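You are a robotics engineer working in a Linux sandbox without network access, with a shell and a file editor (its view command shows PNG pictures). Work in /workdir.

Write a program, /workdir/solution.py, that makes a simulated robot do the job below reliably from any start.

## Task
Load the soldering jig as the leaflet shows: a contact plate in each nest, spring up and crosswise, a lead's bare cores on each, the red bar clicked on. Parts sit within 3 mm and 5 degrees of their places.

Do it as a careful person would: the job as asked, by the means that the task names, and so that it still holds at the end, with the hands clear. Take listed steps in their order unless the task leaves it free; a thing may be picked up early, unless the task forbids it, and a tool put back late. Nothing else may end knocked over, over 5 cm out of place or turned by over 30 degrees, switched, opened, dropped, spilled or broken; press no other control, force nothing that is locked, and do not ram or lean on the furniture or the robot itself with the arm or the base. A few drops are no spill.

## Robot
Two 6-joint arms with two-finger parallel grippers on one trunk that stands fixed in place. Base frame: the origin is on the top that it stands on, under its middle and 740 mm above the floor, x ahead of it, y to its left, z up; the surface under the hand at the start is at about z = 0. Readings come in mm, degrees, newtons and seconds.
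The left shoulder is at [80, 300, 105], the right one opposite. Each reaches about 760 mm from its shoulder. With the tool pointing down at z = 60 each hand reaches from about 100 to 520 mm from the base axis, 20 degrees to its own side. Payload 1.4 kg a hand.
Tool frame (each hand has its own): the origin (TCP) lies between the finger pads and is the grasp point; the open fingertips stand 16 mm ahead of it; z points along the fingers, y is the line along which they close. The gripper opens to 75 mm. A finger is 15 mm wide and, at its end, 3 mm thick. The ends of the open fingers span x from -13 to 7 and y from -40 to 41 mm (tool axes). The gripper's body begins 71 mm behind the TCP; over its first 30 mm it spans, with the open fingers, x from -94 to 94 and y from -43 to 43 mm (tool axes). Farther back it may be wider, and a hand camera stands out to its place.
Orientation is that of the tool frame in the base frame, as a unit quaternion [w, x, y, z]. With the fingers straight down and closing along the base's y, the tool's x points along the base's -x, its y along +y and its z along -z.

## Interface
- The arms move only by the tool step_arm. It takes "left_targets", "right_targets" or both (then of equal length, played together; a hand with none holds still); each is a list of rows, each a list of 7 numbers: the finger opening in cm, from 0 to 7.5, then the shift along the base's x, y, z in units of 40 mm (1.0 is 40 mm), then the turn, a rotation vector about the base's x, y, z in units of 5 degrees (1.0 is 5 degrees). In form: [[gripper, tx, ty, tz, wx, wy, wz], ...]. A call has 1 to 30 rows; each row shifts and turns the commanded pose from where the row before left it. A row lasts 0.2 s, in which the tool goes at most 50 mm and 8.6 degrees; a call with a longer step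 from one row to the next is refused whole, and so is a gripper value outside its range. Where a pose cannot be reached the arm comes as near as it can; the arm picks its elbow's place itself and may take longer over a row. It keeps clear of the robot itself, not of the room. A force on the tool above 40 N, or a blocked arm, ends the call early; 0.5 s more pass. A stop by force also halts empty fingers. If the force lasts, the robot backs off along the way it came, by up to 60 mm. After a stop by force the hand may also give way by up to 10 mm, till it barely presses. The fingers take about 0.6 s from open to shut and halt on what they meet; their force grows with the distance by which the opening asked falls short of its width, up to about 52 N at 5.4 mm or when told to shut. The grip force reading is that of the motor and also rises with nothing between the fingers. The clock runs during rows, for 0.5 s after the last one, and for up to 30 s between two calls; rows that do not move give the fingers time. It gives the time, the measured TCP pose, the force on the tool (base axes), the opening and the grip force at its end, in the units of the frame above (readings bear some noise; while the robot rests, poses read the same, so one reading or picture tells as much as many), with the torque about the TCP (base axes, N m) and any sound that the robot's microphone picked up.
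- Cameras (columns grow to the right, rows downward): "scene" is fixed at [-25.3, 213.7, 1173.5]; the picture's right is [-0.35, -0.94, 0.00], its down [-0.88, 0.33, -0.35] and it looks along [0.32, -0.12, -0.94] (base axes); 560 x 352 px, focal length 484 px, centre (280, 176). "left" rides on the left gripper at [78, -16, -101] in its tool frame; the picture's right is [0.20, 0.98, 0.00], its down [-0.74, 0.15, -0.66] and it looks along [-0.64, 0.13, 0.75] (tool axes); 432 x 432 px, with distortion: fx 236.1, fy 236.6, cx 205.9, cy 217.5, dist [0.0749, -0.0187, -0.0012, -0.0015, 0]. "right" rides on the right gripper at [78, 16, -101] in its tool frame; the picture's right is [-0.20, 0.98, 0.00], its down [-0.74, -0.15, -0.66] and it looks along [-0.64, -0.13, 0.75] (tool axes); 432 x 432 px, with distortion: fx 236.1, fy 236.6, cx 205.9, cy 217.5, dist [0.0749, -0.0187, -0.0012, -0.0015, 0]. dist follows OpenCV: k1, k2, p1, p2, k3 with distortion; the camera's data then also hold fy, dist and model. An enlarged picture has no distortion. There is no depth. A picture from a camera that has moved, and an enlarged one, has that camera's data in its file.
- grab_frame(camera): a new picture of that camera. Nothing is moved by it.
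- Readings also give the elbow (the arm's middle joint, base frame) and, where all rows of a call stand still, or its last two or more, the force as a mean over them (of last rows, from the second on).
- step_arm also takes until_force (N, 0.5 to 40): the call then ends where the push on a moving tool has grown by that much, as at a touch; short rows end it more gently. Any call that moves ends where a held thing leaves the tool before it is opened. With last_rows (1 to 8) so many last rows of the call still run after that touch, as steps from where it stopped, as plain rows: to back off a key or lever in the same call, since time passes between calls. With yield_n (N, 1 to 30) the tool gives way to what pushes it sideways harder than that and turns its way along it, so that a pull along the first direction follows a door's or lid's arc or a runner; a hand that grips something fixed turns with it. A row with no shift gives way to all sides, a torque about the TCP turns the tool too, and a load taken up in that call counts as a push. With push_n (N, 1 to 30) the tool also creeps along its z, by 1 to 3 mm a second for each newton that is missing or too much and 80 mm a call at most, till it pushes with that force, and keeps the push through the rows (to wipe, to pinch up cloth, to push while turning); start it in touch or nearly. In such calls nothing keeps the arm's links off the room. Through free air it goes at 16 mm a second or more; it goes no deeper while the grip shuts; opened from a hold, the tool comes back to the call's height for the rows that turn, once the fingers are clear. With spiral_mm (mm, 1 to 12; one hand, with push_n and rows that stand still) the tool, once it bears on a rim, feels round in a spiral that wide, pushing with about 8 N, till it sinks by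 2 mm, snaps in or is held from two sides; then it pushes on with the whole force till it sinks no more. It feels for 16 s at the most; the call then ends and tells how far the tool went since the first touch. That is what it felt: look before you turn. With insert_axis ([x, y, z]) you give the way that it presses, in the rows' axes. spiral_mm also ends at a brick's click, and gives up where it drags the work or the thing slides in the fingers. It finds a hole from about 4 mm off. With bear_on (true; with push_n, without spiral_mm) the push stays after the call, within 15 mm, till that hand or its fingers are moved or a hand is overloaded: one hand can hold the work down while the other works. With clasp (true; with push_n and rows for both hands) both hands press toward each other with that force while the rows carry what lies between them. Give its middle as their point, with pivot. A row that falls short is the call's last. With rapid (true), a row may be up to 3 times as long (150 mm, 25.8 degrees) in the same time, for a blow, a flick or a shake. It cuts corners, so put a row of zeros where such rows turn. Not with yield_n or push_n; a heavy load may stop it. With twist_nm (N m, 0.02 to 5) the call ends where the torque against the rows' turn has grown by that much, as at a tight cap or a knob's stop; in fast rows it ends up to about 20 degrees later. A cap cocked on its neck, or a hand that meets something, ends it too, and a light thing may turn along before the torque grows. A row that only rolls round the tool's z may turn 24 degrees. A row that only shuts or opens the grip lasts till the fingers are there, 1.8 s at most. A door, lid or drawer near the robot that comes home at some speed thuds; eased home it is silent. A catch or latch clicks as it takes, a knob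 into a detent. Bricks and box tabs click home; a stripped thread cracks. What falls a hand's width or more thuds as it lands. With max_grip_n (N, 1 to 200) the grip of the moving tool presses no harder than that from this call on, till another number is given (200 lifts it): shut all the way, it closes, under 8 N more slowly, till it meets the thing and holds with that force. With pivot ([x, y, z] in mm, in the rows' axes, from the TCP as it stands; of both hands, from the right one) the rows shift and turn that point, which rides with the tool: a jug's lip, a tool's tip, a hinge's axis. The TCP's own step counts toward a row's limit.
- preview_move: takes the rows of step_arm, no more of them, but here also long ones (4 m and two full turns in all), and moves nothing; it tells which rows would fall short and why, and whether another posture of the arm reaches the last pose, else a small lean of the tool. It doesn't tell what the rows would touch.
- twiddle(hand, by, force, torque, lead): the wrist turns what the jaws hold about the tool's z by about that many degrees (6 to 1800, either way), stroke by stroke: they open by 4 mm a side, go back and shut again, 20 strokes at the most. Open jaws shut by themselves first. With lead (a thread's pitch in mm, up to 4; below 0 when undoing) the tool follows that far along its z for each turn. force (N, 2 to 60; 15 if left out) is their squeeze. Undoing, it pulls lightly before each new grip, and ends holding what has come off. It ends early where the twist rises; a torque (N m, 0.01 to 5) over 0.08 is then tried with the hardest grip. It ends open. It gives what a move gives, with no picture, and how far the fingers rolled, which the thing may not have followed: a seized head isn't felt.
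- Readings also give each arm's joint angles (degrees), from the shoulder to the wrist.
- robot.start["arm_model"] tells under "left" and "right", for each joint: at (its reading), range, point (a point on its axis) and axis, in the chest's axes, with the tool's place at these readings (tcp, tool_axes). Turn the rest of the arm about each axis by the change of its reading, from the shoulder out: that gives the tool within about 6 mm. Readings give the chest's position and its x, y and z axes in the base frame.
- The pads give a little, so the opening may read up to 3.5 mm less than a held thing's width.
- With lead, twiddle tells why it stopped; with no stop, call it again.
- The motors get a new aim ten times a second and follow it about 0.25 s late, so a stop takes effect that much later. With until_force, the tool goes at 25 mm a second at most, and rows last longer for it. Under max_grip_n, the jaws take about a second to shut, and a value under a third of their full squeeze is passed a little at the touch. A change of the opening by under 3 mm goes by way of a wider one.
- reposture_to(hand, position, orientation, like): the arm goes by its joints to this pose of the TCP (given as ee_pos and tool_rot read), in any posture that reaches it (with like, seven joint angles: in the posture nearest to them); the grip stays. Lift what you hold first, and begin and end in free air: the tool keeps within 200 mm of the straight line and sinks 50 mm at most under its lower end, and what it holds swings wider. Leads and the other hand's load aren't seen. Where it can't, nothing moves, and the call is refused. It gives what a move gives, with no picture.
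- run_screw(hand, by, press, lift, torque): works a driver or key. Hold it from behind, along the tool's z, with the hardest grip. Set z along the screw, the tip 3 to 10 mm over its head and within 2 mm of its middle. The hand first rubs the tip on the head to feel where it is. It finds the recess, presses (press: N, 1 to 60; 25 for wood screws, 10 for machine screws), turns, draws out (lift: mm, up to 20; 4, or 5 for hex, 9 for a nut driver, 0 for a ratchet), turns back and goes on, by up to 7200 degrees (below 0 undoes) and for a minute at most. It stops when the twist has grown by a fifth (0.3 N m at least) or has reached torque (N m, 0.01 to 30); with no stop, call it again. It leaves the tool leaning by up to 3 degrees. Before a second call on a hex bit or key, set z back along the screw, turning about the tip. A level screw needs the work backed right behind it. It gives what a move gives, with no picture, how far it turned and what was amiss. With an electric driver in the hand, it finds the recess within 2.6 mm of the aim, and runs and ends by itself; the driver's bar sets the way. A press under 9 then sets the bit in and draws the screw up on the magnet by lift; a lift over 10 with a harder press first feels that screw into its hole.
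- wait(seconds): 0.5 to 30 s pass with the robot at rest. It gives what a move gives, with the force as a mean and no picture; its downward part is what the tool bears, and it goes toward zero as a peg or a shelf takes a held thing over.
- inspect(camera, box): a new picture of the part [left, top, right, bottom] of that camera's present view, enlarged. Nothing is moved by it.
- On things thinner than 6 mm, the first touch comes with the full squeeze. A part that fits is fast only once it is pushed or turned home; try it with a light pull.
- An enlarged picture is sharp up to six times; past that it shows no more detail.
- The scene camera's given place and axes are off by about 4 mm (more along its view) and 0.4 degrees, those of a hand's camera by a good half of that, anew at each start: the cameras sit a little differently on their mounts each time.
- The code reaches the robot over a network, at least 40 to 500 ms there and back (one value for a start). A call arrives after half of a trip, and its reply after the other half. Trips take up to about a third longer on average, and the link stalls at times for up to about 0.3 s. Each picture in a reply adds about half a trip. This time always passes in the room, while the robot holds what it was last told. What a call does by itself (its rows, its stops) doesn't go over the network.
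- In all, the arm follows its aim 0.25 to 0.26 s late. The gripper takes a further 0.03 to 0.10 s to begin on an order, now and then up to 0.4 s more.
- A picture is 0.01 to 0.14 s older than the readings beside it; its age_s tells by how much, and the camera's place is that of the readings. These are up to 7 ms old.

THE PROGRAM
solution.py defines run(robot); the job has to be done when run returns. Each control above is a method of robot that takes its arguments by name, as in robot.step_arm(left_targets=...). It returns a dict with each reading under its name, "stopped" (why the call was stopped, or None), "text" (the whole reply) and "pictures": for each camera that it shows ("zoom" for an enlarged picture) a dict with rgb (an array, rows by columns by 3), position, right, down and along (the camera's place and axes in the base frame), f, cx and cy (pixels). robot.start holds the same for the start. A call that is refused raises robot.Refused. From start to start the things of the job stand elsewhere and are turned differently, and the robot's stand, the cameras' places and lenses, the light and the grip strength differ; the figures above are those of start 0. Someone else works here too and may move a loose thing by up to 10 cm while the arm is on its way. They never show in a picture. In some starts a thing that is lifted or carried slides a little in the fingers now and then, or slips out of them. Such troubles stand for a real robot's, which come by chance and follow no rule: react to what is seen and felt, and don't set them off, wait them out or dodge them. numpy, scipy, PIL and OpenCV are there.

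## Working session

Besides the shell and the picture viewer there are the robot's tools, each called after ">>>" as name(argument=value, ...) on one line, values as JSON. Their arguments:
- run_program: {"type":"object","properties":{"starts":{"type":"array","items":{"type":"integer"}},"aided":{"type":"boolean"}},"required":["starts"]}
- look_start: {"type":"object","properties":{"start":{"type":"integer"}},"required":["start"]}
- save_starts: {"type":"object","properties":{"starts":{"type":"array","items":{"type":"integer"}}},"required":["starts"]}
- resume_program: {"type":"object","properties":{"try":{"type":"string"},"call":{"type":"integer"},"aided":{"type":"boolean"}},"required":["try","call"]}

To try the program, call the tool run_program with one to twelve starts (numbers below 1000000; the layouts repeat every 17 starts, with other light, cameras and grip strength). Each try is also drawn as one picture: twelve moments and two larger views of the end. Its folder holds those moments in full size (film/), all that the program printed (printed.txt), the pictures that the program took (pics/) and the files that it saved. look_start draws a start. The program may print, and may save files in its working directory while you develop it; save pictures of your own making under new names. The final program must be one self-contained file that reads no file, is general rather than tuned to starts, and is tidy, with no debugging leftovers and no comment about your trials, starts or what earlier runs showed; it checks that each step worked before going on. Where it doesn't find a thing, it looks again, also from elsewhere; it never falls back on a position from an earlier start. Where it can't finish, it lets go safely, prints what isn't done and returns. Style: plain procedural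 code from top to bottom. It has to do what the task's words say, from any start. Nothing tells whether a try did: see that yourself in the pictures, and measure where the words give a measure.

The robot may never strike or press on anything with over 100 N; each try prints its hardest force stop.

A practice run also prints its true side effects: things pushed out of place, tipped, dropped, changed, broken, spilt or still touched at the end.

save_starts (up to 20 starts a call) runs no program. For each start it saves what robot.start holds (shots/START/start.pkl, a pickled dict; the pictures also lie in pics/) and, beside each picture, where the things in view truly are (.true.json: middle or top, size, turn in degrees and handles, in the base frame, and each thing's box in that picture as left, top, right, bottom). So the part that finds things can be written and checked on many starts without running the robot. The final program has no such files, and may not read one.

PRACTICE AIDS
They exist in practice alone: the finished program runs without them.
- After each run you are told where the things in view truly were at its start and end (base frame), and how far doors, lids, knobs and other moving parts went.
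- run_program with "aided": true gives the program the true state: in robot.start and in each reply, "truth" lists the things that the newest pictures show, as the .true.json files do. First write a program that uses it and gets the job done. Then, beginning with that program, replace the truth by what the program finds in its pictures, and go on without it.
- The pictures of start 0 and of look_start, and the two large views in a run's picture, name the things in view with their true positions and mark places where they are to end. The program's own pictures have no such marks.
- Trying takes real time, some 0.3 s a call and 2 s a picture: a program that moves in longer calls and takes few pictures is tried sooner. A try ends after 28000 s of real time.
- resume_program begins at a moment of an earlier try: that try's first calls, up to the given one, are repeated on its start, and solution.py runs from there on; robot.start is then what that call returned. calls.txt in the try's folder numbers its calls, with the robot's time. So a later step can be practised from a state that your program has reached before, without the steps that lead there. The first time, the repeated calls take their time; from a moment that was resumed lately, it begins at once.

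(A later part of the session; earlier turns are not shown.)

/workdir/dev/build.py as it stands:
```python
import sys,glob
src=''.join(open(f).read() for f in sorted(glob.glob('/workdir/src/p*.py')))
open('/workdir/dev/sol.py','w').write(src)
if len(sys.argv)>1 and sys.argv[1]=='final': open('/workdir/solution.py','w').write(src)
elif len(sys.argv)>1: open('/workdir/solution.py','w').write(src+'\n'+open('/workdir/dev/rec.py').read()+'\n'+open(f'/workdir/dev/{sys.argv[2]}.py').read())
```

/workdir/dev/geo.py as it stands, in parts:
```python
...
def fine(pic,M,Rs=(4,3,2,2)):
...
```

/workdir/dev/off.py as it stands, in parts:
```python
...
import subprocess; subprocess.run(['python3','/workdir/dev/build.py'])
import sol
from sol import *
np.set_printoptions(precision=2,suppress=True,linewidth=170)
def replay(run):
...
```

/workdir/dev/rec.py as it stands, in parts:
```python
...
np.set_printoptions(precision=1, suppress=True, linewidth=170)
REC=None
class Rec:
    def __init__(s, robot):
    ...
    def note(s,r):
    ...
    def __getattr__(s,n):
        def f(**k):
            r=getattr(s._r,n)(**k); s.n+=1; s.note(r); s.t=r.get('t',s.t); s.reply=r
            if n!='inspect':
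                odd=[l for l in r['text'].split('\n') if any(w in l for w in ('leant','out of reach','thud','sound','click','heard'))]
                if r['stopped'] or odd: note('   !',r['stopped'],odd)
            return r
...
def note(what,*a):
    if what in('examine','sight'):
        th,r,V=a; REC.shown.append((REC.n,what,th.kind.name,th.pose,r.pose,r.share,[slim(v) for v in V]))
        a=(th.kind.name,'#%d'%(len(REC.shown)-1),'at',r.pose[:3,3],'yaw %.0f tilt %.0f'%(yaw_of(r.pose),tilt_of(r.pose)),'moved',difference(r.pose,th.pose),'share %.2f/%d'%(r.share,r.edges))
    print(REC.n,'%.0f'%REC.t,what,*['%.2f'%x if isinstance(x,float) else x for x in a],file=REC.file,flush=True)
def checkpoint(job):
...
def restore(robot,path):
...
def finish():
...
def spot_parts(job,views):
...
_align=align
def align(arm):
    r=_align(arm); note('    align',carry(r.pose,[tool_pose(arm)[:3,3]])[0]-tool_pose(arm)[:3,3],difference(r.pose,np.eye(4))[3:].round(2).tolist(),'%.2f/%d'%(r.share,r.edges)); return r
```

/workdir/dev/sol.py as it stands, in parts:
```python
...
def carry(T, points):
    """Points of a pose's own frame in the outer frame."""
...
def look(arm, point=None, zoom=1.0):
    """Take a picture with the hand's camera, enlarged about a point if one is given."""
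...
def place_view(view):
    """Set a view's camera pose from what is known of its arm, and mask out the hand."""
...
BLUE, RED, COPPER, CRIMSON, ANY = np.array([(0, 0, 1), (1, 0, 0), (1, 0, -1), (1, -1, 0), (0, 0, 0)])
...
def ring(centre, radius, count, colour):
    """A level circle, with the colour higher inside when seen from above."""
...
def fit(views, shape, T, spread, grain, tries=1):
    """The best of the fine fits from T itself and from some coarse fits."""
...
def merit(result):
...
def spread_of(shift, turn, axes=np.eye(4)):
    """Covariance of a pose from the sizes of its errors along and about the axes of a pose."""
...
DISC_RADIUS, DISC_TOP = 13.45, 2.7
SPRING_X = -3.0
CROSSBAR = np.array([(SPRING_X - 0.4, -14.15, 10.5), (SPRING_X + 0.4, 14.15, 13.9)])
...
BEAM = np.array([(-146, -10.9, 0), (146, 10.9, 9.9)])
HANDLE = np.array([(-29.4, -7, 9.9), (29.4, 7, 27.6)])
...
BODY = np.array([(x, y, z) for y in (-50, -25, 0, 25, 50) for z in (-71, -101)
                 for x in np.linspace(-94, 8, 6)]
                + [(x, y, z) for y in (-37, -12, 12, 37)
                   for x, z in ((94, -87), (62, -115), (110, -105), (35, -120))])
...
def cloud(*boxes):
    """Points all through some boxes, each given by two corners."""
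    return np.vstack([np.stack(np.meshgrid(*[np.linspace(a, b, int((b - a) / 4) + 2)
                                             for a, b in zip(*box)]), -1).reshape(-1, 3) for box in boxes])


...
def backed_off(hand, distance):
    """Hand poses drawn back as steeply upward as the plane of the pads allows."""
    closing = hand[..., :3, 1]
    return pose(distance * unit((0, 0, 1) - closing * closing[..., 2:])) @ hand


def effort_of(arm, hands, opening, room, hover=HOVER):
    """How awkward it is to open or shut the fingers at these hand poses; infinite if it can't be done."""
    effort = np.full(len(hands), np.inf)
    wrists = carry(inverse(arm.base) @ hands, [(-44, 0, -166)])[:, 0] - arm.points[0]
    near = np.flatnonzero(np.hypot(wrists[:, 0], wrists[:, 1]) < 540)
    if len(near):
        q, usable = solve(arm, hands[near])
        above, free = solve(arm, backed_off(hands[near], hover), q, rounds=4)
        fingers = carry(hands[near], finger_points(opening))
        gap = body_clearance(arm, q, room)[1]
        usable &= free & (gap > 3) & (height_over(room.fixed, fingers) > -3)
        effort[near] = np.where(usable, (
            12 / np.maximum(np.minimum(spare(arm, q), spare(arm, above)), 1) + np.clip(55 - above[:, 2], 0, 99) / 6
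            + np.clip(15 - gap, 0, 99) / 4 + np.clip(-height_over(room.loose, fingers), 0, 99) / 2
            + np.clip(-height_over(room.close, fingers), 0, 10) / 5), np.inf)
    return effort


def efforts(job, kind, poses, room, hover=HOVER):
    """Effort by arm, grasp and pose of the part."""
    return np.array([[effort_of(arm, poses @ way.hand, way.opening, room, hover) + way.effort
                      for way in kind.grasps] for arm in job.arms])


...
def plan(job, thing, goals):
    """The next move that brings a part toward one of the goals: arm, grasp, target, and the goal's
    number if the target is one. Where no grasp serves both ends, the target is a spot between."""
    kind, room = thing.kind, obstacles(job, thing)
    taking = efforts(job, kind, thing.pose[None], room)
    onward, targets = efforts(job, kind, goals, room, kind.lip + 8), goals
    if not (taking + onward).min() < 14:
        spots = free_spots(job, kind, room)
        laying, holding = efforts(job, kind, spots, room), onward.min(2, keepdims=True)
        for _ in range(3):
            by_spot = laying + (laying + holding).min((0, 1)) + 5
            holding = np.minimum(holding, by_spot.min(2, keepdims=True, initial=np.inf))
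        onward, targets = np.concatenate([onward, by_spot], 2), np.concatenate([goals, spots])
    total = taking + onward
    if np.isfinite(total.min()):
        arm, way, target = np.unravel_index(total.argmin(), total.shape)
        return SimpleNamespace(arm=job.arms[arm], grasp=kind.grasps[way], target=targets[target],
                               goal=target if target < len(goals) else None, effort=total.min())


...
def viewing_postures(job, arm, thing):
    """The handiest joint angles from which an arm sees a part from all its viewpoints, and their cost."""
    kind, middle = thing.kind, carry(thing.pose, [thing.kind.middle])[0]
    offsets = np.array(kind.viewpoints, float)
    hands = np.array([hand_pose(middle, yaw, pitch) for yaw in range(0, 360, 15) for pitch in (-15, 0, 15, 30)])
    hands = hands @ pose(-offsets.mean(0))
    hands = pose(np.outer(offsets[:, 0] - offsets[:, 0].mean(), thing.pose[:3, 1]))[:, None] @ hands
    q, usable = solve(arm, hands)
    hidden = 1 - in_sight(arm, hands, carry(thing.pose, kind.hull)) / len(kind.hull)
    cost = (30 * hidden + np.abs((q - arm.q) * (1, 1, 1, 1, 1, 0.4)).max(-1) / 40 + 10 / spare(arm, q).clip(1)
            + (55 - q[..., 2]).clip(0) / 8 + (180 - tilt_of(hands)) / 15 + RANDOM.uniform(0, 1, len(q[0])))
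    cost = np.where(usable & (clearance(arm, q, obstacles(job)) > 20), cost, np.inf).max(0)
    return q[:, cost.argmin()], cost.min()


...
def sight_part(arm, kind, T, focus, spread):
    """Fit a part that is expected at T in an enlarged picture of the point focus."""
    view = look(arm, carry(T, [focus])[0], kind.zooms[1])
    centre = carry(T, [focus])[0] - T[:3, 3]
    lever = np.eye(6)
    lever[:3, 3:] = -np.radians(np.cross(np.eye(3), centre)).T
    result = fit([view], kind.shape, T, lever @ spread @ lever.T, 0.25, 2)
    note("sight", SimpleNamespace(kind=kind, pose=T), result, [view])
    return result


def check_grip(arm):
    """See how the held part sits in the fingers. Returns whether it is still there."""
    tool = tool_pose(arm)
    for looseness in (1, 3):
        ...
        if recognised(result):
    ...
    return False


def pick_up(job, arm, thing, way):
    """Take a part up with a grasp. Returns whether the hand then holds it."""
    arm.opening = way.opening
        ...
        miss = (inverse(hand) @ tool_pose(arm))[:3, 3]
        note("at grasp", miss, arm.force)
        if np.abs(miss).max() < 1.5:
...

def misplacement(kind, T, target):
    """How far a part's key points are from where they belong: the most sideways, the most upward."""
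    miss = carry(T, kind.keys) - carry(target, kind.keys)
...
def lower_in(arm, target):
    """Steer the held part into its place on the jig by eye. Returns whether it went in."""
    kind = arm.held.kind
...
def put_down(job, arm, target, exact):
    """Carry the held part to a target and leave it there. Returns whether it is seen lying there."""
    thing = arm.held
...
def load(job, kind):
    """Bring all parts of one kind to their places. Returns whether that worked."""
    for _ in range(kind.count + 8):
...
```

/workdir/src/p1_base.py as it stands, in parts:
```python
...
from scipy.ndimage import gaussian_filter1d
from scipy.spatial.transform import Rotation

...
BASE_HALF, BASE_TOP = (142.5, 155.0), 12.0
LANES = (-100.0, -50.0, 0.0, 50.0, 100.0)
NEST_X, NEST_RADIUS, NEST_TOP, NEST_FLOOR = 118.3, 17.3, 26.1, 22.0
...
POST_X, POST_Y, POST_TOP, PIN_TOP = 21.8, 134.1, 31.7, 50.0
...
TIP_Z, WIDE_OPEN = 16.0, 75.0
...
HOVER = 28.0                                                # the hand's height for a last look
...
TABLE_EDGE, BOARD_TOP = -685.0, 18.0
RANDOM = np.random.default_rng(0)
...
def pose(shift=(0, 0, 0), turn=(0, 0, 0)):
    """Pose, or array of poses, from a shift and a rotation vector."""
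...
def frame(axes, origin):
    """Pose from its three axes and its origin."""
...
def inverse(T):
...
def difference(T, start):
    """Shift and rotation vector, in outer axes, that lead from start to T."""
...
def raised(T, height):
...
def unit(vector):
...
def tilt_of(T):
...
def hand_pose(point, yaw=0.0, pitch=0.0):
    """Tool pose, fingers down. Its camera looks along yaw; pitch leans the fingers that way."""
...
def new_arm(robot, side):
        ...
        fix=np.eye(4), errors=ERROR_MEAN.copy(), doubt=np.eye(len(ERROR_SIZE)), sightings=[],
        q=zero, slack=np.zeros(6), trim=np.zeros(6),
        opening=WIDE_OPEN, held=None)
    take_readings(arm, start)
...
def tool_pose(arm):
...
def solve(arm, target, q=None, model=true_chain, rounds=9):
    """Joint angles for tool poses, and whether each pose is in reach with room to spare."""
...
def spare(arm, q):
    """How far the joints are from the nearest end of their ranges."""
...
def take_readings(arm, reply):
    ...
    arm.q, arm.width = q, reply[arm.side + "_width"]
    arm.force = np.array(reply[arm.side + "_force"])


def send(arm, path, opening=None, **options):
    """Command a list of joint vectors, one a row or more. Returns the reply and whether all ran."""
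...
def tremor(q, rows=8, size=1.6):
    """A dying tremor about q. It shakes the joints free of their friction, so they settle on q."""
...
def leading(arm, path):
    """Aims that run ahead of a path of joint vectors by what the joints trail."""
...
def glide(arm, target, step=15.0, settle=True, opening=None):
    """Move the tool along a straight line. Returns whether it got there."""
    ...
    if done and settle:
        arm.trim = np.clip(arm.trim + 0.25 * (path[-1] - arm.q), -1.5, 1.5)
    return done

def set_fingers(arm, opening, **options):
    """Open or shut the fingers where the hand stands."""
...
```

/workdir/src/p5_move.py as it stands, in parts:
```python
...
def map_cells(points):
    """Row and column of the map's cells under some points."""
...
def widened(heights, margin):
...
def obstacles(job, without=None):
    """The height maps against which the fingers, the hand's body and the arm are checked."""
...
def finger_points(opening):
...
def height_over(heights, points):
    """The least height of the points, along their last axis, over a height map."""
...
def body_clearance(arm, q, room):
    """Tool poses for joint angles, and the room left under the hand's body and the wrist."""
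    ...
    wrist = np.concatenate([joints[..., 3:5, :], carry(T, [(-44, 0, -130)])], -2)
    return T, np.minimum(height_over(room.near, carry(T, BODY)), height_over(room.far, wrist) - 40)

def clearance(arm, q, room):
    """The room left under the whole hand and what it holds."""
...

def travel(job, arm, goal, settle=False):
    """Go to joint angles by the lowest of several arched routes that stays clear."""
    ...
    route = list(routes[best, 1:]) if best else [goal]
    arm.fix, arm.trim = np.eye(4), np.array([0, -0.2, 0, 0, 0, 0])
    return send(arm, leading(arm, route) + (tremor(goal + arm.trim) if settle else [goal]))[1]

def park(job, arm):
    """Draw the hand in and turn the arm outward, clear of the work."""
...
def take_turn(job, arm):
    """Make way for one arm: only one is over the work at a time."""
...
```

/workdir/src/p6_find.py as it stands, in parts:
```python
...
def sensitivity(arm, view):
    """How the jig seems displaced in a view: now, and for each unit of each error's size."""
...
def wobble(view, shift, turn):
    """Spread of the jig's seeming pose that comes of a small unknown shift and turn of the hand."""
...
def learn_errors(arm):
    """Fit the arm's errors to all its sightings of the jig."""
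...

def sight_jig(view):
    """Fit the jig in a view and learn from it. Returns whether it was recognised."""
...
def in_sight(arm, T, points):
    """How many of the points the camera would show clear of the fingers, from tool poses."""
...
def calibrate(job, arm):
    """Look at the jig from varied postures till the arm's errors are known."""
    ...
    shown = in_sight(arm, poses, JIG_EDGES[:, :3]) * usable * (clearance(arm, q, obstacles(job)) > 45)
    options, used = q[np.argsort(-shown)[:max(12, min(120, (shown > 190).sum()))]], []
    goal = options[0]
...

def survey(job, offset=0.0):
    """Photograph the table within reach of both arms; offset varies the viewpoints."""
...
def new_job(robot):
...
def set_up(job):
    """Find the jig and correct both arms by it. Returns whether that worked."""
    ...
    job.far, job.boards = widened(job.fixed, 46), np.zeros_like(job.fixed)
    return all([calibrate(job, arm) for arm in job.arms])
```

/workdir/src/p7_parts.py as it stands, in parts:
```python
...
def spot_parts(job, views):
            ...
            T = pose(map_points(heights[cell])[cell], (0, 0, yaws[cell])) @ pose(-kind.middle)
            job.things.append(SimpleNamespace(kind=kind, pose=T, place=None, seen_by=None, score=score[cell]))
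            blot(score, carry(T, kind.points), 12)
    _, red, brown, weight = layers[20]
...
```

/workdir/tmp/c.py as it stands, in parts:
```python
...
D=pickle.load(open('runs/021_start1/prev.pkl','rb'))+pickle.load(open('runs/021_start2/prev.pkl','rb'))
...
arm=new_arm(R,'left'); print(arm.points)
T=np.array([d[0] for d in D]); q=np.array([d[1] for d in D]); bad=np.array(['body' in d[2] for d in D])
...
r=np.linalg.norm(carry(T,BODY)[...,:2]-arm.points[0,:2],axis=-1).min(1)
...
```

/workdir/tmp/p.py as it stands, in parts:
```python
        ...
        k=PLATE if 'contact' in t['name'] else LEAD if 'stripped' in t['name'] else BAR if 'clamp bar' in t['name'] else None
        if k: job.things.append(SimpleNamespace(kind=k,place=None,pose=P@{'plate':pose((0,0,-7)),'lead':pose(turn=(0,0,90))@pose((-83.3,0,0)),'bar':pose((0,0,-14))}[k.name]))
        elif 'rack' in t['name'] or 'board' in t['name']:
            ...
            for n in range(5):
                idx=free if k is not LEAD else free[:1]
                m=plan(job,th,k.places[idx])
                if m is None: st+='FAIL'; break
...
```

```bash
cd /workdir; cat >> tmp/c.py <<'E'
print('---- away from the trunk')
far=(np.linalg.norm(carry(T,np.vstack([BODY,[(-44,0,-166)]]))[...,:2],axis=-1).min(1)>130)
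W=carry(T,[(-44,0,-166),(-44,0,-85),(0,0,0),(78,0,-101),(-94,0,-85),(94,0,-85)]); wr=np.linalg.norm(W[...,:2]-arm.points[0,:2],axis=-1)
for i in np.flatnonzero(bad&far)[np.argsort(-r[bad&far])][:24]: print(r[i].round(),wr[i].round(),q[i].round(),T[i,:3,3].round(),D[i][2].split('short by')[1][:22])
for th in (40,60,80,100,110): print(th,'bad',(bad&far&(r>th)).sum(),'good',(~bad&far&(r>th)).sum())
for th in (100,120,140,160,180): print('w',th,'bad',(bad&far&(wr[:,1]>th)).sum(),'good',(~bad&far&(wr[:,1]>th)).sum())
E
python3 tmp/c.py | sed -n '/----/,$p'
```

```text
---- away from the trunk
97.0 [159. 150. 155. 167. 164. 178.] [ 62. -17. 146.  61. 112. -66.] [204. 242.  45.]  4.0 mm and 2.0 degree
89.0 [139. 146. 149. 153. 164. 155.] [ 44. -29. 145.  64.  57. -89.] [123. 165.  45.]  3.0 mm and 1.0 degree
83.0 [182. 224. 235. 128. 263. 125.] [ 52. -27. 147.  29. 105.  23.] [225. 133.  45.]  163.0 mm and 19.0 deg
82.0 [140. 132. 132. 172. 138. 175.] [ -72.  -20.  149.   65.   58. -114.] [149. 398.  15.]  15.0 mm and 4.0 degre
80.0 [138. 144. 134. 142. 171. 148.] [ 68. -31. 127.  80.  80. -69.] [121. 181. 120.]  121.0 mm and 51.0 deg
77.0 [180. 155. 116. 112. 189. 114.] [-20.  -8. 140.  68. 105. -36.] [124. 397.  45.]  6.0 mm and 1.0 degree
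74.0 [173. 160. 123. 109. 199. 110.] [ 68. -12. 145.  57.  98. -38.] [147. 214.  15.]  115.0 mm and 40.0 deg
72.0 [123. 122. 138. 170. 131. 184.] [-56. -32. 149.  65.  77.  83.] [189. 349.  45.]  11.0 mm and 6.0 degre
70.0 [121. 124. 128. 143. 141. 146.] [ -4. -30. 153.  61. 123.  97.] [171. 363.  15.]  11.0 mm and 6.0 degre
70.0 [129. 121. 132. 150. 136. 163.] [-71. -29. 144.  73.  70.  67.] [179. 356.  75.]  10.0 mm and 5.0 degre
69.0 [158. 140. 112. 114. 173. 120.] [ 43. -20. 138.  75. 103. -43.] [172. 288.  75.]  4.0 mm and 1.0 degree
67.0 [127. 117. 118. 174. 121. 179.] [  -8.  -26.  150.   67.   65. -115.] [176. 283.  15.]  14.0 mm and 6.0 degre
67.0 [120. 118. 120. 150. 130. 153.] [-19. -28. 152.  66. 123. 107.] [143. 386.  15.]  23.0 mm and 10.0 degr
67.0 [184. 156. 110. 104. 191. 104.] [ 55.  -6. 139.  69.  75.  31.] [ 58. 189.  45.]  180.0 mm and 17.0 deg
66.0 [125. 117. 128. 147. 133. 161.] [ 10. -24. 156.  56.  71.  67.] [130. 193.  15.]  86.0 mm and 16.0 degr
65.0 [142. 134. 113. 119. 167. 127.] [ 25. -27. 139.  74.  83.  51.] [125. 208.  75.]  58.0 mm and 5.0 degre
64.0 [144. 129. 114. 123. 157. 133.] [ 48. -21. 146.  67.  74.  50.] [ 59. 186.  45.]  64.0 mm and 3.0 degre
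62.0 [122. 126. 114. 131. 155. 138.] [ 19. -35. 146.  66.  96.  67.] [158. 241.  45.]  43.0 mm and 8.0 degre
61.0 [121. 114. 118. 141. 134. 154.] [ 52. -30. 149.  68. 105. -65.] [176. 281.  45.]  50.0 mm and 26.0 degr
60.0 [158. 151. 114.  94. 192.  96.] [-62. -18. 147.  57.  86.  36.] [144. 376.  15.]  17.0 mm and 9.0 degre
59.0 [113. 110. 119. 177. 114. 188.] [-51. -34. 153.  64.  98. 105.] [149. 379.  15.]  22.0 mm and 18.0 degr
57.0 [109. 111. 107. 142. 134. 151.] [ 30. -37. 154.  62.  99.  80.] [142. 231.  15.]  37.0 mm and 7.0 degre
56.0 [157. 193. 198. 103. 233. 100.] [-52. -30. 154.  30.  74. -28.] [201. 439.  15.]  8.0 mm and 2.0 degree
55.0 [130. 120. 105. 120. 149. 130.] [ -7. -28. 147.  68. 101. -53.] [133. 375.  45.]  26.0 mm and 7.0 degre
40 bad 41 good 335
60 bad 19 good 316
80 bad 4 good 286
100 bad 0 good 245
110 bad 0 good 222
w 100 bad 74 good 352
w 120 bad 51 good 350
w 140 bad 32 good 336
w 160 bad 11 good 315
w 180 bad 4 good 281
```

```bash
cd /workdir; cp -r src tmp/src_018; cat > src/p8_kinds.py <<'E'


# ---------------------------------------------------------------------------------------------
# The three kinds of parts: how they look from above, how to hold them and where they belong

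def cloud(*boxes):
    """Points all through some boxes, each given by two corners."""
    return np.vstack([np.stack(np.meshgrid(*[np.linspace(a, b, int((b - a) / 4) + 2)
                                             for a, b in zip(*box)]), -1).reshape(-1, 3) for box in boxes])


def grasp(tips, yaw, pitch, opening, widths, focus, effort=0.0):
    """A grasp in the part's frame. The fingers reach down to tips and shut to a width within
    widths; the camera watches focus."""
    hand = hand_pose((0, 0, 0), yaw, pitch)
    shift = tips - carry(hand, [(0.5, 0, TIP_Z - 4)])[0]
    shift[2] = tips[2] - carry(hand, finger_points(0))[:, 2].min()
    return SimpleNamespace(hand=pose(shift) @ hand, opening=opening, widths=widths, focus=focus,
                           effort=effort + (pitch / 25) ** 2)


PITCHES = (-30, -20, -10, 0, 10, 20, 28, 35)
PLATE = SimpleNamespace(
    name="plate", count=5, shape=plate_shape, locate=locate_plate, middle=np.array([0, 0, 1.5]),
    template=lambda x, y: np.select([np.hypot(x, y) < 11.5, abs(np.hypot(x, y) - 19) < 3], [1, -1]),
    yaws=[0], points=np.vstack([cloud(CROSSBAR, ((-8, -8, 0), (8, 8, 3))), ring((0, 0, 3), 13, 16, ANY)[:, :3]]),
    hull=np.vstack([ring((0, 0, 0), DISC_RADIUS, 12, ANY)[:, :3], CROSSBAR]),
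    lying=np.eye(4), viewpoints=[(15, 0, 70)], zooms=(4, 4), keys=[(0, 0, 0)],
    grasps=[grasp((SPRING_X, 0, 5.8), yaw, pitch, opening, (0.25, 3), (0, 0, 5), effort)
            for yaw in (-90, 90) for pitch in PITCHES for opening, effort in ((12, 0), (7, 2))],
    places=pose([(NEST_X, lane, NEST_FLOOR) for lane in LANES], (0, 0, 180)),
    way_in=[(0, 0, 8), (0, 0, -1)])
LEAD = SimpleNamespace(
    name="lead", count=5, shape=lead_shape, locate=locate_lead, middle=np.array([82.0, 0, 0]),
    template=lambda x, y: (x < 86) * np.select([y < 2.5, abs(y - 9) < 2], [1, -1]), yaws=range(0, 180, 3),
    points=cloud(((-38, -10, 0), (-16, 10, 2)), ((-16, -4, 0), (4, 4, 5)), ((4, -2, 0), (208, 2, 3))),
    hull=np.array([(-38, -11, -2), (-38, 11, -2), (0, 0, -6.5), (208, -5, -1), (208, 5, -1)]
                  + [(x, 0, -3) for x in range(10, 200, 10)]),
    lying=pose((0, 0, 6.5), (0, 1.2, 0)), viewpoints=[(-15, 0, 110), (45, 0, 110)], zooms=(1, 2),
    keys=[(0, 0, 0), (136, 0, 0)],
    grasps=[grasp((x, 0, -6.5), yaw, pitch, opening, (3.5, 7.5), (focus, 0, 0), effort)
            for x, yaw, focus, opening, effort in ((58, 0, 18, 16, 0), (46, 0, 10, 16, 0.5), (72, 0, 22, 10, 2.5),
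                                                   (112, 180, 150, 16, 1.5), (100, 180, 140, 10, 4))
            for pitch in PITCHES],
    places=pose([(-92.8, lane, 27.5) for lane in LANES]),
    way_in=[(-1.7, 0, 13), (-1.7, 0, -0.5), (2, 0, -1.5)])
BAR = SimpleNamespace(
    name="bar", count=1, shape=bar_shape, locate=locate_bar, middle=np.array([0, 0, 12.0]),
    template=lambda x, y: np.select([(x < 146) & (y < 10), (x < 156) & (y < 22)], [1, -1]),
    yaws=range(0, 180, 3), points=cloud(BEAM, HANDLE),
    hull=np.array([(x, y, 0) for x in np.linspace(-146, 146, 30) for y in (-11, 11)]),
    lying=np.eye(4), viewpoints=[(-15, 0, 120), (45, 0, 120)], zooms=(1, 2),
    keys=[(-POST_Y, 0, 0), (POST_Y, 0, 0)],
    grasps=[grasp((0, 0, 12.5), yaw, pitch, 28, (11, 19), (focus, 0, 15))
            for yaw, focus in ((0, -40), (180, 40)) for pitch in PITCHES],
    places=pose((POST_X, 0, POST_TOP), [(0, 0, -90), (0, 0, 90)]),
    way_in=[(0, 0, 23), (0, 0, -1)])


# ---------------------------------------------------------------------------------------------
# Planning

def backed_off(hand, distance):
    """Hand poses drawn back as steeply upward as the plane of the pads allows."""
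    closing = hand[..., :3, 1]
    return pose(distance * unit((0, 0, 1) - closing * closing[..., 2:] + 1e-9)) @ hand


def effort_of(arm, hands, opening, room):
    """How awkward it is to open or shut the fingers at these hand poses; infinite if it can't be done."""
    effort = np.full(len(hands), np.inf)
    wrists = carry(inverse(arm.base) @ hands, [(-44, 0, -166)])[:, 0] - arm.points[0]
    near = np.flatnonzero((np.hypot(wrists[:, 0], wrists[:, 1]) < 540) & (tilt_of(hands) > 125))
    if len(near):
        q, usable = solve(arm, hands[near])
        above, free = solve(arm, backed_off(hands[near], HOVER), q, rounds=4)
        fingers = carry(hands[near], finger_points(opening))
        gap = body_clearance(arm, q, room)[1]
        usable &= free & (gap > 3) & (height_over(room.fixed, fingers) > -6)
        effort[near] = np.where(usable, (
            12 / np.maximum(np.minimum(spare(arm, q), spare(arm, above)), 1)
            + (55 - above[:, 2]).clip(0) / 6 + (q[:, 2] - 135).clip(0) / 3 + (15 - gap).clip(0) / 4
            + (-height_over(room.loose, fingers)).clip(0) / 2
            + (-2 - height_over(room.close, fingers)).clip(0, 10) / 5), np.inf)
    return effort


def efforts(job, grasps, poses, room):
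    """Effort by arm, grasp and pose of the part."""
    return np.array([[effort_of(arm, poses @ way.hand, way.opening, room) + way.effort for way in grasps]
                     for arm in job.arms])


def free_spots(job, kind, lying, room, count):
    """Poses in which a part could be laid down, lying so, clear of everything."""
    draws = RANDOM.uniform((-260, -640, 0, 0, 0, -180), (140, 640, 0, 0, 0, 180), (20000, 6))
    draws[::2, 1] = RANDOM.normal(job.arms[0].base[1, 3], 130, 10000)
    draws[:, 2] = BASE_TOP * (kind is PLATE) * (np.abs(draws[:, :2]) < np.subtract(BASE_HALF, 20)).all(1)
    spots = pose(draws[:, :3], draws[:, 3:]) @ pose(-kind.middle * (1, 1, 0)) @ lying
    points = carry(spots, kind.hull)
    cells = map_cells(points)
    clear = (widened(room.everything, 16)[cells] == draws[:, 2:3]) & ~job.unseen[cells]
    inside = (points[..., 1] > TABLE_EDGE + 30) & (carry(inverse(job.arms[0].base), points)[..., 0] > 125)
    return spots[(clear & inside).all(1)][:count]


def plan(job, thing, goals, grasps, lying, direct=True):
    """The next move that brings a part toward one of the goals: arm, grasp, target, and the goal's
    number if the target is one. Where no grasp serves both ends, the target is a spot between."""
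    room = obstacles(job, thing)
    taking = efforts(job, grasps, thing.pose[None], room)
    if np.isinf(taking.min()) or not len(goals):
        return None
    taking += RANDOM.uniform(0, 2 * thing.failures, taking.shape)
    placing = efforts(job, grasps, goals, room) + (tilt_of(goals) / 25) ** 2
    total, targets = taking + placing + (0 if direct else np.inf), goals
    if not total.min() < 14:
        spots = free_spots(job, thing.kind, lying, room, 600)
        laying, onward = efforts(job, grasps, spots, room), placing.min(2, keepdims=True)
        for _ in range(3):
            by_spot = laying + (laying + onward).min((0, 1)) + 5
            onward = np.minimum(onward, by_spot.min(2, keepdims=True, initial=np.inf))
        total, targets = np.concatenate([total, taking + by_spot], 2), np.concatenate([goals, spots])
    if np.isinf(total.min()):
        return None
    arm, way, target = np.unravel_index(total.argmin(), total.shape)
    return SimpleNamespace(arm=job.arms[arm], grasp=grasps[way], target=targets[target],
                           goal=target if target < len(goals) else None, effort=total.min())


def plan_righting(job, thing):
    """A move that takes a tipped plate by its rim and sets it down where it falls upright."""
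    T, room = thing.pose, obstacles(job, thing)
    hinge = unit(np.cross(T[:3, 2], (0, 0, 1)) + 1e-9)
    heading = np.degrees(np.arctan2(hinge[1], hinge[0]))
    middle = carry(T, [PLATE.middle])[0]
    grasps = [SimpleNamespace(hand=inverse(T) @ hand_pose(middle, heading + side, pitch) @ pose((0, 0, 5 - TIP_Z)),
                              opening=38, widths=(22, 30), focus=PLATE.middle, effort=(pitch / 45) ** 2)
              for side in (-90, 90) for pitch in (-40, -33, -20, 0, 20, 33, 39, 44)]
    attitudes = [pose(turn=hinge * (tilt_of(T) - tilt)) @ pose(-middle) @ T
                 for tilt in (tilt_of(T), 0, 25, 45, 56, 64)]
    lying, *leaning = [raised(A, -carry(A, PLATE.hull)[:, 2].min()) for A in attitudes]
    goals = np.concatenate([free_spots(job, PLATE, A, room, 120) for A in leaning])
    move = plan(job, thing, goals, grasps, lying)
    if move:
        move.goal = None
    return move
E
cat > src/p9_handle.py <<'E'


# ---------------------------------------------------------------------------------------------
# Handling a part

def viewing_postures(job, arm, thing):
    """The handiest joint angles from which an arm sees a part from all its viewpoints, and their cost."""
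    kind, middle = thing.kind, carry(thing.pose, [thing.kind.middle])[0]
    offsets = np.array(kind.viewpoints, float)
    hands = np.array([hand_pose(middle, yaw, pitch) for yaw in range(0, 360, 15) for pitch in (-15, 0, 15, 30)])
    hands = hands @ pose(-offsets.mean(0))
    hands = pose(np.outer(offsets[:, 0] - offsets[:, 0].mean(), thing.pose[:3, 1]))[:, None] @ hands
    q, usable = solve(arm, hands)
    hidden = 1 - in_sight(arm, hands, carry(thing.pose, kind.hull)) / len(kind.hull)
    cost = (30 * hidden + np.abs((q - arm.q) * (1, 1, 1, 1, 1, 0.4)).max(-1) / 40 + 10 / spare(arm, q).clip(1)
            + (55 - q[..., 2]).clip(0) / 8 + (180 - tilt_of(hands)) / 15
            + RANDOM.uniform(0, 1 + 2 * thing.failures, len(q[0])))
    cost = np.where(usable & (clearance(arm, q, obstacles(job)) > 20), cost, np.inf).max(0)
    return q[:, cost.argmin()], cost.min()


def photograph(job, thing, arms):
    """Close pictures of a part by the handiest of some arms; none if they can't get there."""
    (postures, cost), arm = min(((viewing_postures(job, arm, thing), arm) for arm in arms),
                                key=lambda option: option[0][1])
    if np.isinf(cost):
        return []
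    take_turn(job, arm)
    views, arm.opening = [], 12
    for q in postures:
        travel(job, arm, q)
        if thing.place is not None:
            align(arm)
        views.append(look(arm, carry(thing.pose, [thing.kind.middle])[0], thing.kind.zooms[0]))
    return views


def recognised(result, share=0.38):
    return result.edges >= 24 and result.share > share


def examine(job, thing, arms):
    """Find out exactly how a loose part lies. Returns whether it was recognised."""
    for _ in range(2):
        views = photograph(job, thing, arms)
        if not views:
            return False
        result = thing.kind.locate(views, thing.pose)
        note("examine", thing, result, views)
        taken = [other for other in job.things if other.kind is thing.kind and other.place is not None
                 and np.linalg.norm(difference(result.pose, other.pose)[:3]) < 12]
        if recognised(result) and not taken:
            thing.pose, thing.seen_by = result.pose, views[0].arm
            return True
        thing.failures += 1
    return False


def sight_part(arm, kind, T, focus, spread):
    """Fit a part that is expected at T in an enlarged picture of the point focus."""
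    view = look(arm, carry(T, [focus])[0], kind.zooms[1])
    lever = np.eye(6)
    lever[:3, 3:] = -np.radians(np.cross(np.eye(3), T[:3, :3] @ focus)).T
    result = fit([view], kind.shape, T, lever @ spread @ lever.T, 0.25, 2)
    note("sight", SimpleNamespace(kind=kind, pose=T), result, [view])
    return result


def check_grip(arm):
    """See how the held part sits in the fingers. Returns whether it is still there."""
    tool, best = tool_pose(arm), None
    for looseness in (1, 3):
        spread = spread_of((1.5 * looseness, 0.5, 0.7 * looseness), (1, 1.5 * looseness, 1), tool)
        result = sight_part(arm, arm.held.kind, tool @ arm.grip, arm.grasp.focus, spread)
        if best is None or result.share > best.share + 0.1:
            best = result
        if recognised(best, 0.5):
            break
    if recognised(best, 0.3):
        arm.grip = inverse(tool) @ best.pose
    return arm.width > arm.grasp.widths[0] or recognised(best, 0.5)


def pick_up(job, arm, thing, way):
    """Take a part up with a grasp. Returns whether the hand then holds it."""
    arm.opening = way.opening
    if not travel(job, arm, solve(arm, backed_off(thing.pose @ way.hand, HOVER))[0]):
        return False
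    turn = (3, 3, 3) if thing.kind is PLATE else (2, 0.7, 1)
    result = sight_part(arm, thing.kind, thing.pose, way.focus, spread_of((2.5, 2.5, 1), turn, thing.pose))
    if not recognised(result, 0.34):
        return False
    thing.pose = result.pose
    hand = thing.pose @ way.hand
    for _ in range(3):
        glide(arm, hand)
        miss = (inverse(tool_pose(arm)) @ hand)[:3, 3]
        note("at grasp", miss, arm.force)
        if np.abs(miss).max() < 2:
            break
    set_fingers(arm, 0)
    miss = (inverse(tool_pose(arm)) @ hand)[:3, 3]
    arm.held, arm.grasp, arm.grip = thing, way, pose(miss * (1, 0, 1)) @ inverse(way.hand)
    note("shut", arm.width)
    if arm.width > way.widths[1]:
        return False
    glide(arm, raised(tool_pose(arm), HOVER), settle=False)
    note("lifted", arm.width, arm.force)
    if check_grip(arm):
        return True
    arm.held = None
    return False


def misplacement(kind, T, target):
    """How far a part's key points are from where they belong: the most sideways, the most upward."""
    miss = carry(T, kind.keys) - carry(target, kind.keys)
    return np.hypot(miss[:, 0], miss[:, 1]).max(), miss[:, 2].max()


def seated(kind, T, target):
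    aside, above = misplacement(kind, T, target)
    return aside < 2.2 and abs(above) < 3 and np.abs(difference(T, target)[3:]).max() < 4


def lower_in(arm, target):
    """Steer the held part into its place on the jig by eye."""
    kind = arm.held.kind
    entry, *way_in = target @ pose(kind.way_in)
    for _ in range(3):
        for _ in range(4):
            if not glide(arm, entry @ inverse(arm.grip)):
                return
            align(arm)
            note("hover", difference(tool_pose(arm) @ arm.grip, entry))
            if misplacement(kind, tool_pose(arm) @ arm.grip, entry)[0] < 1.3:
                break
        for _ in range(2):
            for point in way_in:
                glide(arm, point @ inverse(arm.grip), step=4)
            align(arm)
            if not check_grip(arm):
                return
            note("down", arm.force, difference(tool_pose(arm) @ arm.grip, target))
            if is_clicked(arm) or seated(kind, tool_pose(arm) @ arm.grip, target):
                return
            if misplacement(kind, tool_pose(arm) @ arm.grip, target)[1] > 7:
                break


def let_go(job, arm):
    """Lower the held part onto what lies under it, open the fingers and draw the hand back."""
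    thing = arm.held
    gap = height_over(obstacles(job, thing).everything, carry(tool_pose(arm) @ arm.grip, thing.kind.hull))
    if gap > 3 and arm.width > arm.grasp.widths[0]:
        glide(arm, raised(tool_pose(arm), 0.5 - gap))
    thing.pose, arm.held = tool_pose(arm) @ arm.grip, None
    if gap > 3:
        thing.pose = raised(thing.pose, -height_over(job.fixed, carry(thing.pose, thing.kind.hull)))
    set_fingers(arm, max(arm.grasp.opening, arm.width + 6))
    glide(arm, backed_off(tool_pose(arm), HOVER), settle=False)


def put_down(job, arm, target, exact):
    """Carry the held part to a target and leave it there. Returns whether it is seen lying there."""
    thing = arm.held
    arrived = travel(job, arm, solve(arm, raised(target, HOVER + 6) @ inverse(arm.grip))[0])
    if arrived and exact:
        align(arm)
    if arrived and check_grip(arm):
        if exact:
            lower_in(arm, target)
        else:
            glide(arm, raised(target, 0.5) @ inverse(arm.grip))
    let_go(job, arm)
    if exact:
        align(arm)
    result = sight_part(arm, thing.kind, thing.pose, arm.grasp.focus, spread_of((1.5, 1.5, 1), 1.5, thing.pose))
    if recognised(result, 0.33):
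        thing.pose = result.pose
    note("left", difference(thing.pose, target))
    return recognised(result, 0.33)


def is_clicked(arm):
    """Whether the bar has been heard to snap on, and not to pop off since."""
    return arm.heard.rfind("snap") > arm.heard.rfind("pop")


def press_bar(job, arm, bar):
    """Press on the bar's handle with shut fingers till it clicks. Returns whether it holds."""
    room = obstacles(job)
    top = (POST_X, 0, POST_TOP + HANDLE[1, 2])
    hands = np.array([grasp(top, yaw, pitch, 0, None, None).hand
                      for pitch in (0, 10, 20, 30) for yaw in range(0, 360, 30)])
    hand = hands[np.argmin(effort_of(arm, hands, 0, room) + (180 - tilt_of(hands)) / 10)]
    arm.opening = 0
    if travel(job, arm, solve(arm, raised(hand, HOVER))[0]):
        align(arm)
        glide(arm, raised(hand, 6))
        for depth in range(0, 24, 3):
            if is_clicked(arm) or not glide(arm, raised(hand, -depth), settle=False):
                break
            note("press", depth, tool_pose(arm)[:3, 3], arm.force)
        glide(arm, raised(hand, HOVER), settle=False)
    return is_clicked(arm)
E
cat > src/pa_main.py <<'E'


# ---------------------------------------------------------------------------------------------
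# The job

def parts_of(job, kind, placed):
    return [thing for thing in job.things if thing.kind is kind and (thing.place is not None) == placed]


def empty_places(job, kind):
    taken = [thing.place for thing in parts_of(job, kind, True)]
    return [place for place in range(len(kind.places)) if place not in taken]


def bring(job, thing, direct=True):
    """Move a part, in several moves if need be, to an empty place; if not direct, only out of the
    way. Returns whether that worked."""
    kind, empty = thing.kind, empty_places(job, thing.kind)
    for _ in range(8):
        checkpoint(job)
        move = plan(job, thing, kind.places[empty], kind.grasps, kind.lying, direct)
        if kind is PLATE and (move is None or tilt_of(thing.pose) > 50):
            move = plan_righting(job, thing)
        if move is None:
            return False
        note("plan", thing.kind.name, move.arm.side, move.goal, move.effort, move.target[:3, 3], "tilt %.0f" % tilt_of(move.target),
             difference(move.grasp.hand, pose(turn=(0, 180, 0))), move.grasp.opening)
        arm = move.arm
        if thing.seen_by is not arm and not examine(job, thing, [arm]):
            return False
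        take_turn(job, arm)
        seen = pick_up(job, arm, thing, move.grasp) and put_down(job, arm, move.target, move.goal is not None)
        if arm.held:
            let_go(job, arm)
        if move.goal is not None and (is_clicked(arm) or seen and seated(kind, thing.pose, move.target)):
            thing.place = empty[move.goal]
            return True
        if seen and not direct:
            return True
        thing.failures += not seen or move.goal is not None
        if not seen and not examine(job, thing, [arm]):
            return False
    return False


def confirm(job, thing):
    """Look at a placed part once more. One that is not seated counts as loose again."""
    target = thing.kind.places[thing.place]
    for _ in range(2):
        views = photograph(job, thing, [thing.seen_by])
        if views:
            result = fit(views, thing.kind.shape, target, spread_of(1.5, 1.5), 0.25, 2)
            note("examine", SimpleNamespace(kind=thing.kind, pose=target), result, views)
            if recognised(result, 0.3) and seated(thing.kind, result.pose, target):
                return True
        thing.failures += 1
    thing.place = thing.seen_by = None
    return False


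def in_the_way(thing, kind, places):
    """Whether a part lies where a part of some kind is to go."""
    wanted = carry(kind.places[places], kind.points).reshape(-1, 3)
    return KDTree(wanted[:, :2]).query(carry(thing.pose, thing.kind.points)[:, :2])[0].min() < 6


def load(job, kind):
    """Bring all parts of one kind to their places. Returns whether that worked."""
    surveys, lost = 0, False
    for _ in range(50):
        placed, loose = parts_of(job, kind, True), parts_of(job, kind, False)
        if len(placed) == kind.count:
            if kind is BAR or all([confirm(job, thing) for thing in placed]):
                return True
        elif not loose or lost and len(placed + loose) < kind.count:
            if surveys == 5:
                return False
            spot_parts(job, survey(job, RANDOM.uniform(-1, 1)))
            surveys, lost = surveys + 1, False
        else:
            blocking = [thing for thing in job.things
                        if thing.place is None and in_the_way(thing, kind, empty_places(job, kind))]
            thing = max(blocking or loose, key=lambda thing: thing.score + (bool(blocking) and not thing.seen_by))
            if not (bring(job, thing, thing.kind is kind and len(blocking) < 2) if thing.seen_by
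                    else examine(job, thing, job.arms)):
                job.things, lost = [other for other in job.things if other is not thing], True
    return False
E
python3 - <<'E'
import re
def sub(f,a,b):
    s=open(f).read(); assert a in s,(f,a); open(f,'w').write(s.replace(a,b))
f='/workdir/src/p1_base.py'
sub(f,"from scipy.spatial.transform","from scipy.spatial import KDTree\nfrom scipy.spatial.transform")
sub(f,"""trim=np.zeros(6),
        opening=WIDE_OPEN, held=None)""","""trim=np.zeros(6), settlings=0,
        opening=WIDE_OPEN, held=None, heard="")""")
sub(f,"""    arm.force = np.array(reply[arm.side + "_force"])
""","""    arm.force = np.array(reply[arm.side + "_force"])
    arm.heard += str(reply.get("heard") or "")
""")
sub(f,"""        arm.trim = np.clip(arm.trim + 0.25 * (path[-1] - arm.q), -1.5, 1.5)
""","""        note("      settled", arm.side, arm.settlings, arm.q.round(0).tolist(), (path[-1] + arm.trim - arm.q).round(2).tolist())
        arm.trim = np.clip(arm.trim + (path[-1] - arm.q) / min(2 + arm.settlings, 4), -1.5, 1.5)
        arm.settlings += 1
""")
f='/workdir/src/p5_move.py'
sub(f,"""    return T, np.minimum(height_over(room.near, carry(T, BODY)), height_over(room.far, wrist) - 40)""",
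"""    body = carry(T, BODY)
    shoulder = np.linalg.norm((body - joints[..., :1, :])[..., :2], axis=-1).min(-1)
    return T, np.minimum.reduce([height_over(room.near, body), height_over(room.far, wrist) - 40, shoulder - 72])""")
sub(f,"def travel(job, arm, goal, settle=False):","def travel(job, arm, goal):")
sub(f,"""    arm.fix, arm.trim = np.eye(4), np.array([0, -0.2, 0, 0, 0, 0])
    return send(arm, leading(arm, route) + (tremor(goal + arm.trim) if settle else [goal]))[1]""",
"""    arm.fix, arm.trim, arm.settlings = np.eye(4), np.array([0, -0.2, 0, 0, 0, 0]), 0
    return send(arm, leading(arm, route) + [goal])[1]""")
f='/workdir/src/p6_find.py'
s=open(f).read()
a=s.index('def sight_jig'); b=s.index('def align')
s=s[:a]+'''def find_jig(view):
    """Fit the jig in a view, searching as widely as the arm's errors are in doubt."""
    arm = view.arm
    place_view(view)
    slope = sensitivity(arm, view)[1]
    spread = slope @ arm.doubt @ slope.T + wobble(view, 1.0, 0.2)
    return fit([view], jig_shape, np.eye(4), spread, 0.4, tries=2 if arm.sightings else 5)


def learn_from(views):
    """Learn an arm's errors from its views of the jig, the clearest first."""
    arm, views = views[0].arm, list(views)
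    while views:
        results = [find_jig(view) for view in views[:1 if len(arm.sightings) > 1 else None]]
        best = np.argmax([merit(result) for result in results])
        view, result = views.pop(best), results[best]
        note("  jig", arm.side, result.share, result.edges, difference(result.pose, np.eye(4)))
        if result.edges >= 100 and result.share > 0.3:
            view.pose = inverse(result.pose) @ view.pose
            doubt = np.linalg.inv(result.told / 2 + 1e-3 * np.eye(6)) + wobble(view, 0.4, 0.06)
            arm.sightings.append((SimpleNamespace(**vars(view)), doubt))
            learn_errors(arm)


'''+s[b:]
a=s.index('    options, used = q['); b=s.index('def survey')
s=s[:a]+'''    options = q[np.argsort(-shown)[:max(12, min(120, (shown > 190).sum()))]]
    goal, views = options[0], []
    for _ in range(7):
        travel(job, arm, goal)
        views.append(look(arm))
        apart = np.linalg.norm((options[:, None] - [view.q for view in views]) * (1, 1, 1, 1, 1, 0.4), axis=-1)
        goal = options[apart.min(1).argmax()]
    learn_from(views)
    job.views += views
    for view in job.views:
        place_view(view)
    return len(arm.sightings) >= 5


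'''+s[b:]
s=s.replace("    return all([calibrate(job, arm) for arm in job.arms])","    return all([calibrate(job, arm) or calibrate(job, arm) for arm in job.arms])")
open(f,'w').write(s)
sub('/workdir/src/p7_parts.py',"""            job.things.append(SimpleNamespace(kind=kind, pose=T, place=None, seen_by=None, score=score[cell]))""",
"""            job.things.append(SimpleNamespace(kind=kind, pose=T, place=None, seen_by=None,
                                              score=score[cell], failures=0))""")
sub('/workdir/tmp/p.py',"place=None,pose=P@","place=None,failures=0,pose=P@")
sub('/workdir/tmp/p.py',"""idx=free if k is not LEAD else free[:1]
                m=plan(job,th,k.places[idx])""","""idx=free
                m=plan(job,th,k.places[idx],k.grasps,k.lying)""")
sub('/workdir/dev/off.py',"import sol\n","import sol\nsol.note=lambda *a:None\n")
E
cat > dev/t_job.py <<'E'
def run(robot):
    robot=Rec(robot)
    try:
        if robot.t>1: job=restore(robot,open('/workdir/tmp/resume.txt').read().strip())
        else:
            job=new_job(robot); note('set up',set_up(job),[len(a.sightings) for a in job.arms])
            spot_parts(job,survey(job)+job.views)
        for kind in (PLATE,LEAD,BAR):
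            ok=load(job,kind); note('LOADED',kind.name,ok)
            if not ok: break
        checkpoint(job)
        if ok:
            bar=parts_of(job,BAR,True)[0]; arm=bar.seen_by
            ok=is_clicked(arm) or press_bar(job,arm,bar)
            note('CLICKED',ok,arm.heard)
        for a in job.arms: park(job,a)
        print('ok' if ok else 'FAILED',kind.name,[a.heard for a in job.arms])
    except Exception: note(traceback.format_exc()); print(traceback.format_exc())
    finish()
E
sed -i "s/if r\['stopped'\] or odd: note('   !',r\['stopped'\],odd)/if r['stopped'] or odd or r.get('heard'): note('   !',r['stopped'],odd,r.get('heard'))/" dev/rec.py
(python3 tmp/p.py 0 2 4 6 8 10 12 14 16 & python3 tmp/p.py 1 3 5 7 9 11 13 15; wait) 2>&1 | sort -n
```

```text
0 (377, 0) L2>4 R3>0 R5>1 L5>3 R6>2 | L2>4 L3>3 L13>2 R8>0 L1>1 | R2>1 | 26s
1 [377. 150.] L2>4 L2>3 L2>2 L2>1 L4>0 | L2>4 L3>3 L3>2 L12R2>0 L2>1 | R8L1>0 | 39s
2 [327.  50.] R3>0 L1>4 R3>1 L4>2 R7>3 | L12R2>0 L3>4 L3>3 L3>2 L7>1 | R2>1 | 34s
3 [377. 250.] L3>0 L7>4 L2>2 L2>3 L2>1 | L3>3 L16L3>4 L3>2 L3>1 L3>0 | R7L1>0 | 28s
4 [377. 250.] L2>2 L5>4 L2>3 L2>1 R8L2>0 | L3>3 L2>2 L3>4 L3>1 | R7L1>0 | 26s
5 [377. 250.] L2>4 L2>3 L2>2 L2>1 L3>0 | L17L4>3 L3>4 L13>2 L3>1 L3>0 | L3>0 | 24s
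6 [ 327. -100.] R1>0 R1>1 R3>2 R2>3 | L5>4 R3>0 L12L2>3 L5>2 | R1>1 | 25s
7 [327. 200.] L2>2 L2>4 L1>3 L1>1 | L2>4 L3>3 L3>2 L3>1 | R12>1 | 17s
8 [377. 250.] L2>2 R8L1>4 | L3>3 L3>4 L3>2 L3>1 L3>0 | L7>0 | 19s
9 [377. 250.] L3>0 L2>2 L3>1 L2>4 | L3>3 L3>4 L11>0 L3>2 L17L2>1 | L3>0 | 22s
10 (327, 0) FAIL R1>0 R2>1 R8L2>4 L7>3 | L2>4 L4>3 L4>2 L5>1 L14>0 | R1>0 | 34s
11 [327.  50.] R8L1>4 R10L2>3 R2>0 | L2>4 L3>3 L3>2 L1>1 | R3>0 | 32s
12 [377. 250.] L2>4 L2>2 L7>0 L2>3 L2>1 | L2>3 L3>2 L3>4 L13L2>1 | L2>0 | 26s
13 [377. 150.] R8L1>4 L2>3 R10L2>2 | L2>4 L3>3 L3>2 L3>1 L3>0 | R7>1 | 34s
14 [377. 250.] L2>2 L2>4 L2>3 L2>1 L2>0 | L4>0 L3>3 L3>4 L3>2 L3>1 | R7L1>0 | 22s
15 [327. 200.] L1>3 L3>2 R9L1>4 L1>1 | L2>4 L3>3 L3>2 L3>1 L9>0 | L11>1 | 29s
16 (327, -50) R4>0 R1>1 R3>2 R5>3 | L2>4 L3>3 L3>2 L4>1 L12>0 | R1>1 | 21s
```

```bash
cd /workdir; python3 - <<'E'
s=open('dev/rec.py').read()
s=s.replace("        def f(**k):\n","        def f(**k):\n            if s.t>LIMIT: raise TimeoutError('dev limit')\n").replace("REC=None\n","REC=None; LIMIT=1500\n")
open('dev/rec.py','w').write(s)
E
python3 dev/build.py dev t_job; python3 -c "import ast;ast.parse(open('solution.py').read())"
```

```text
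(no output)
```

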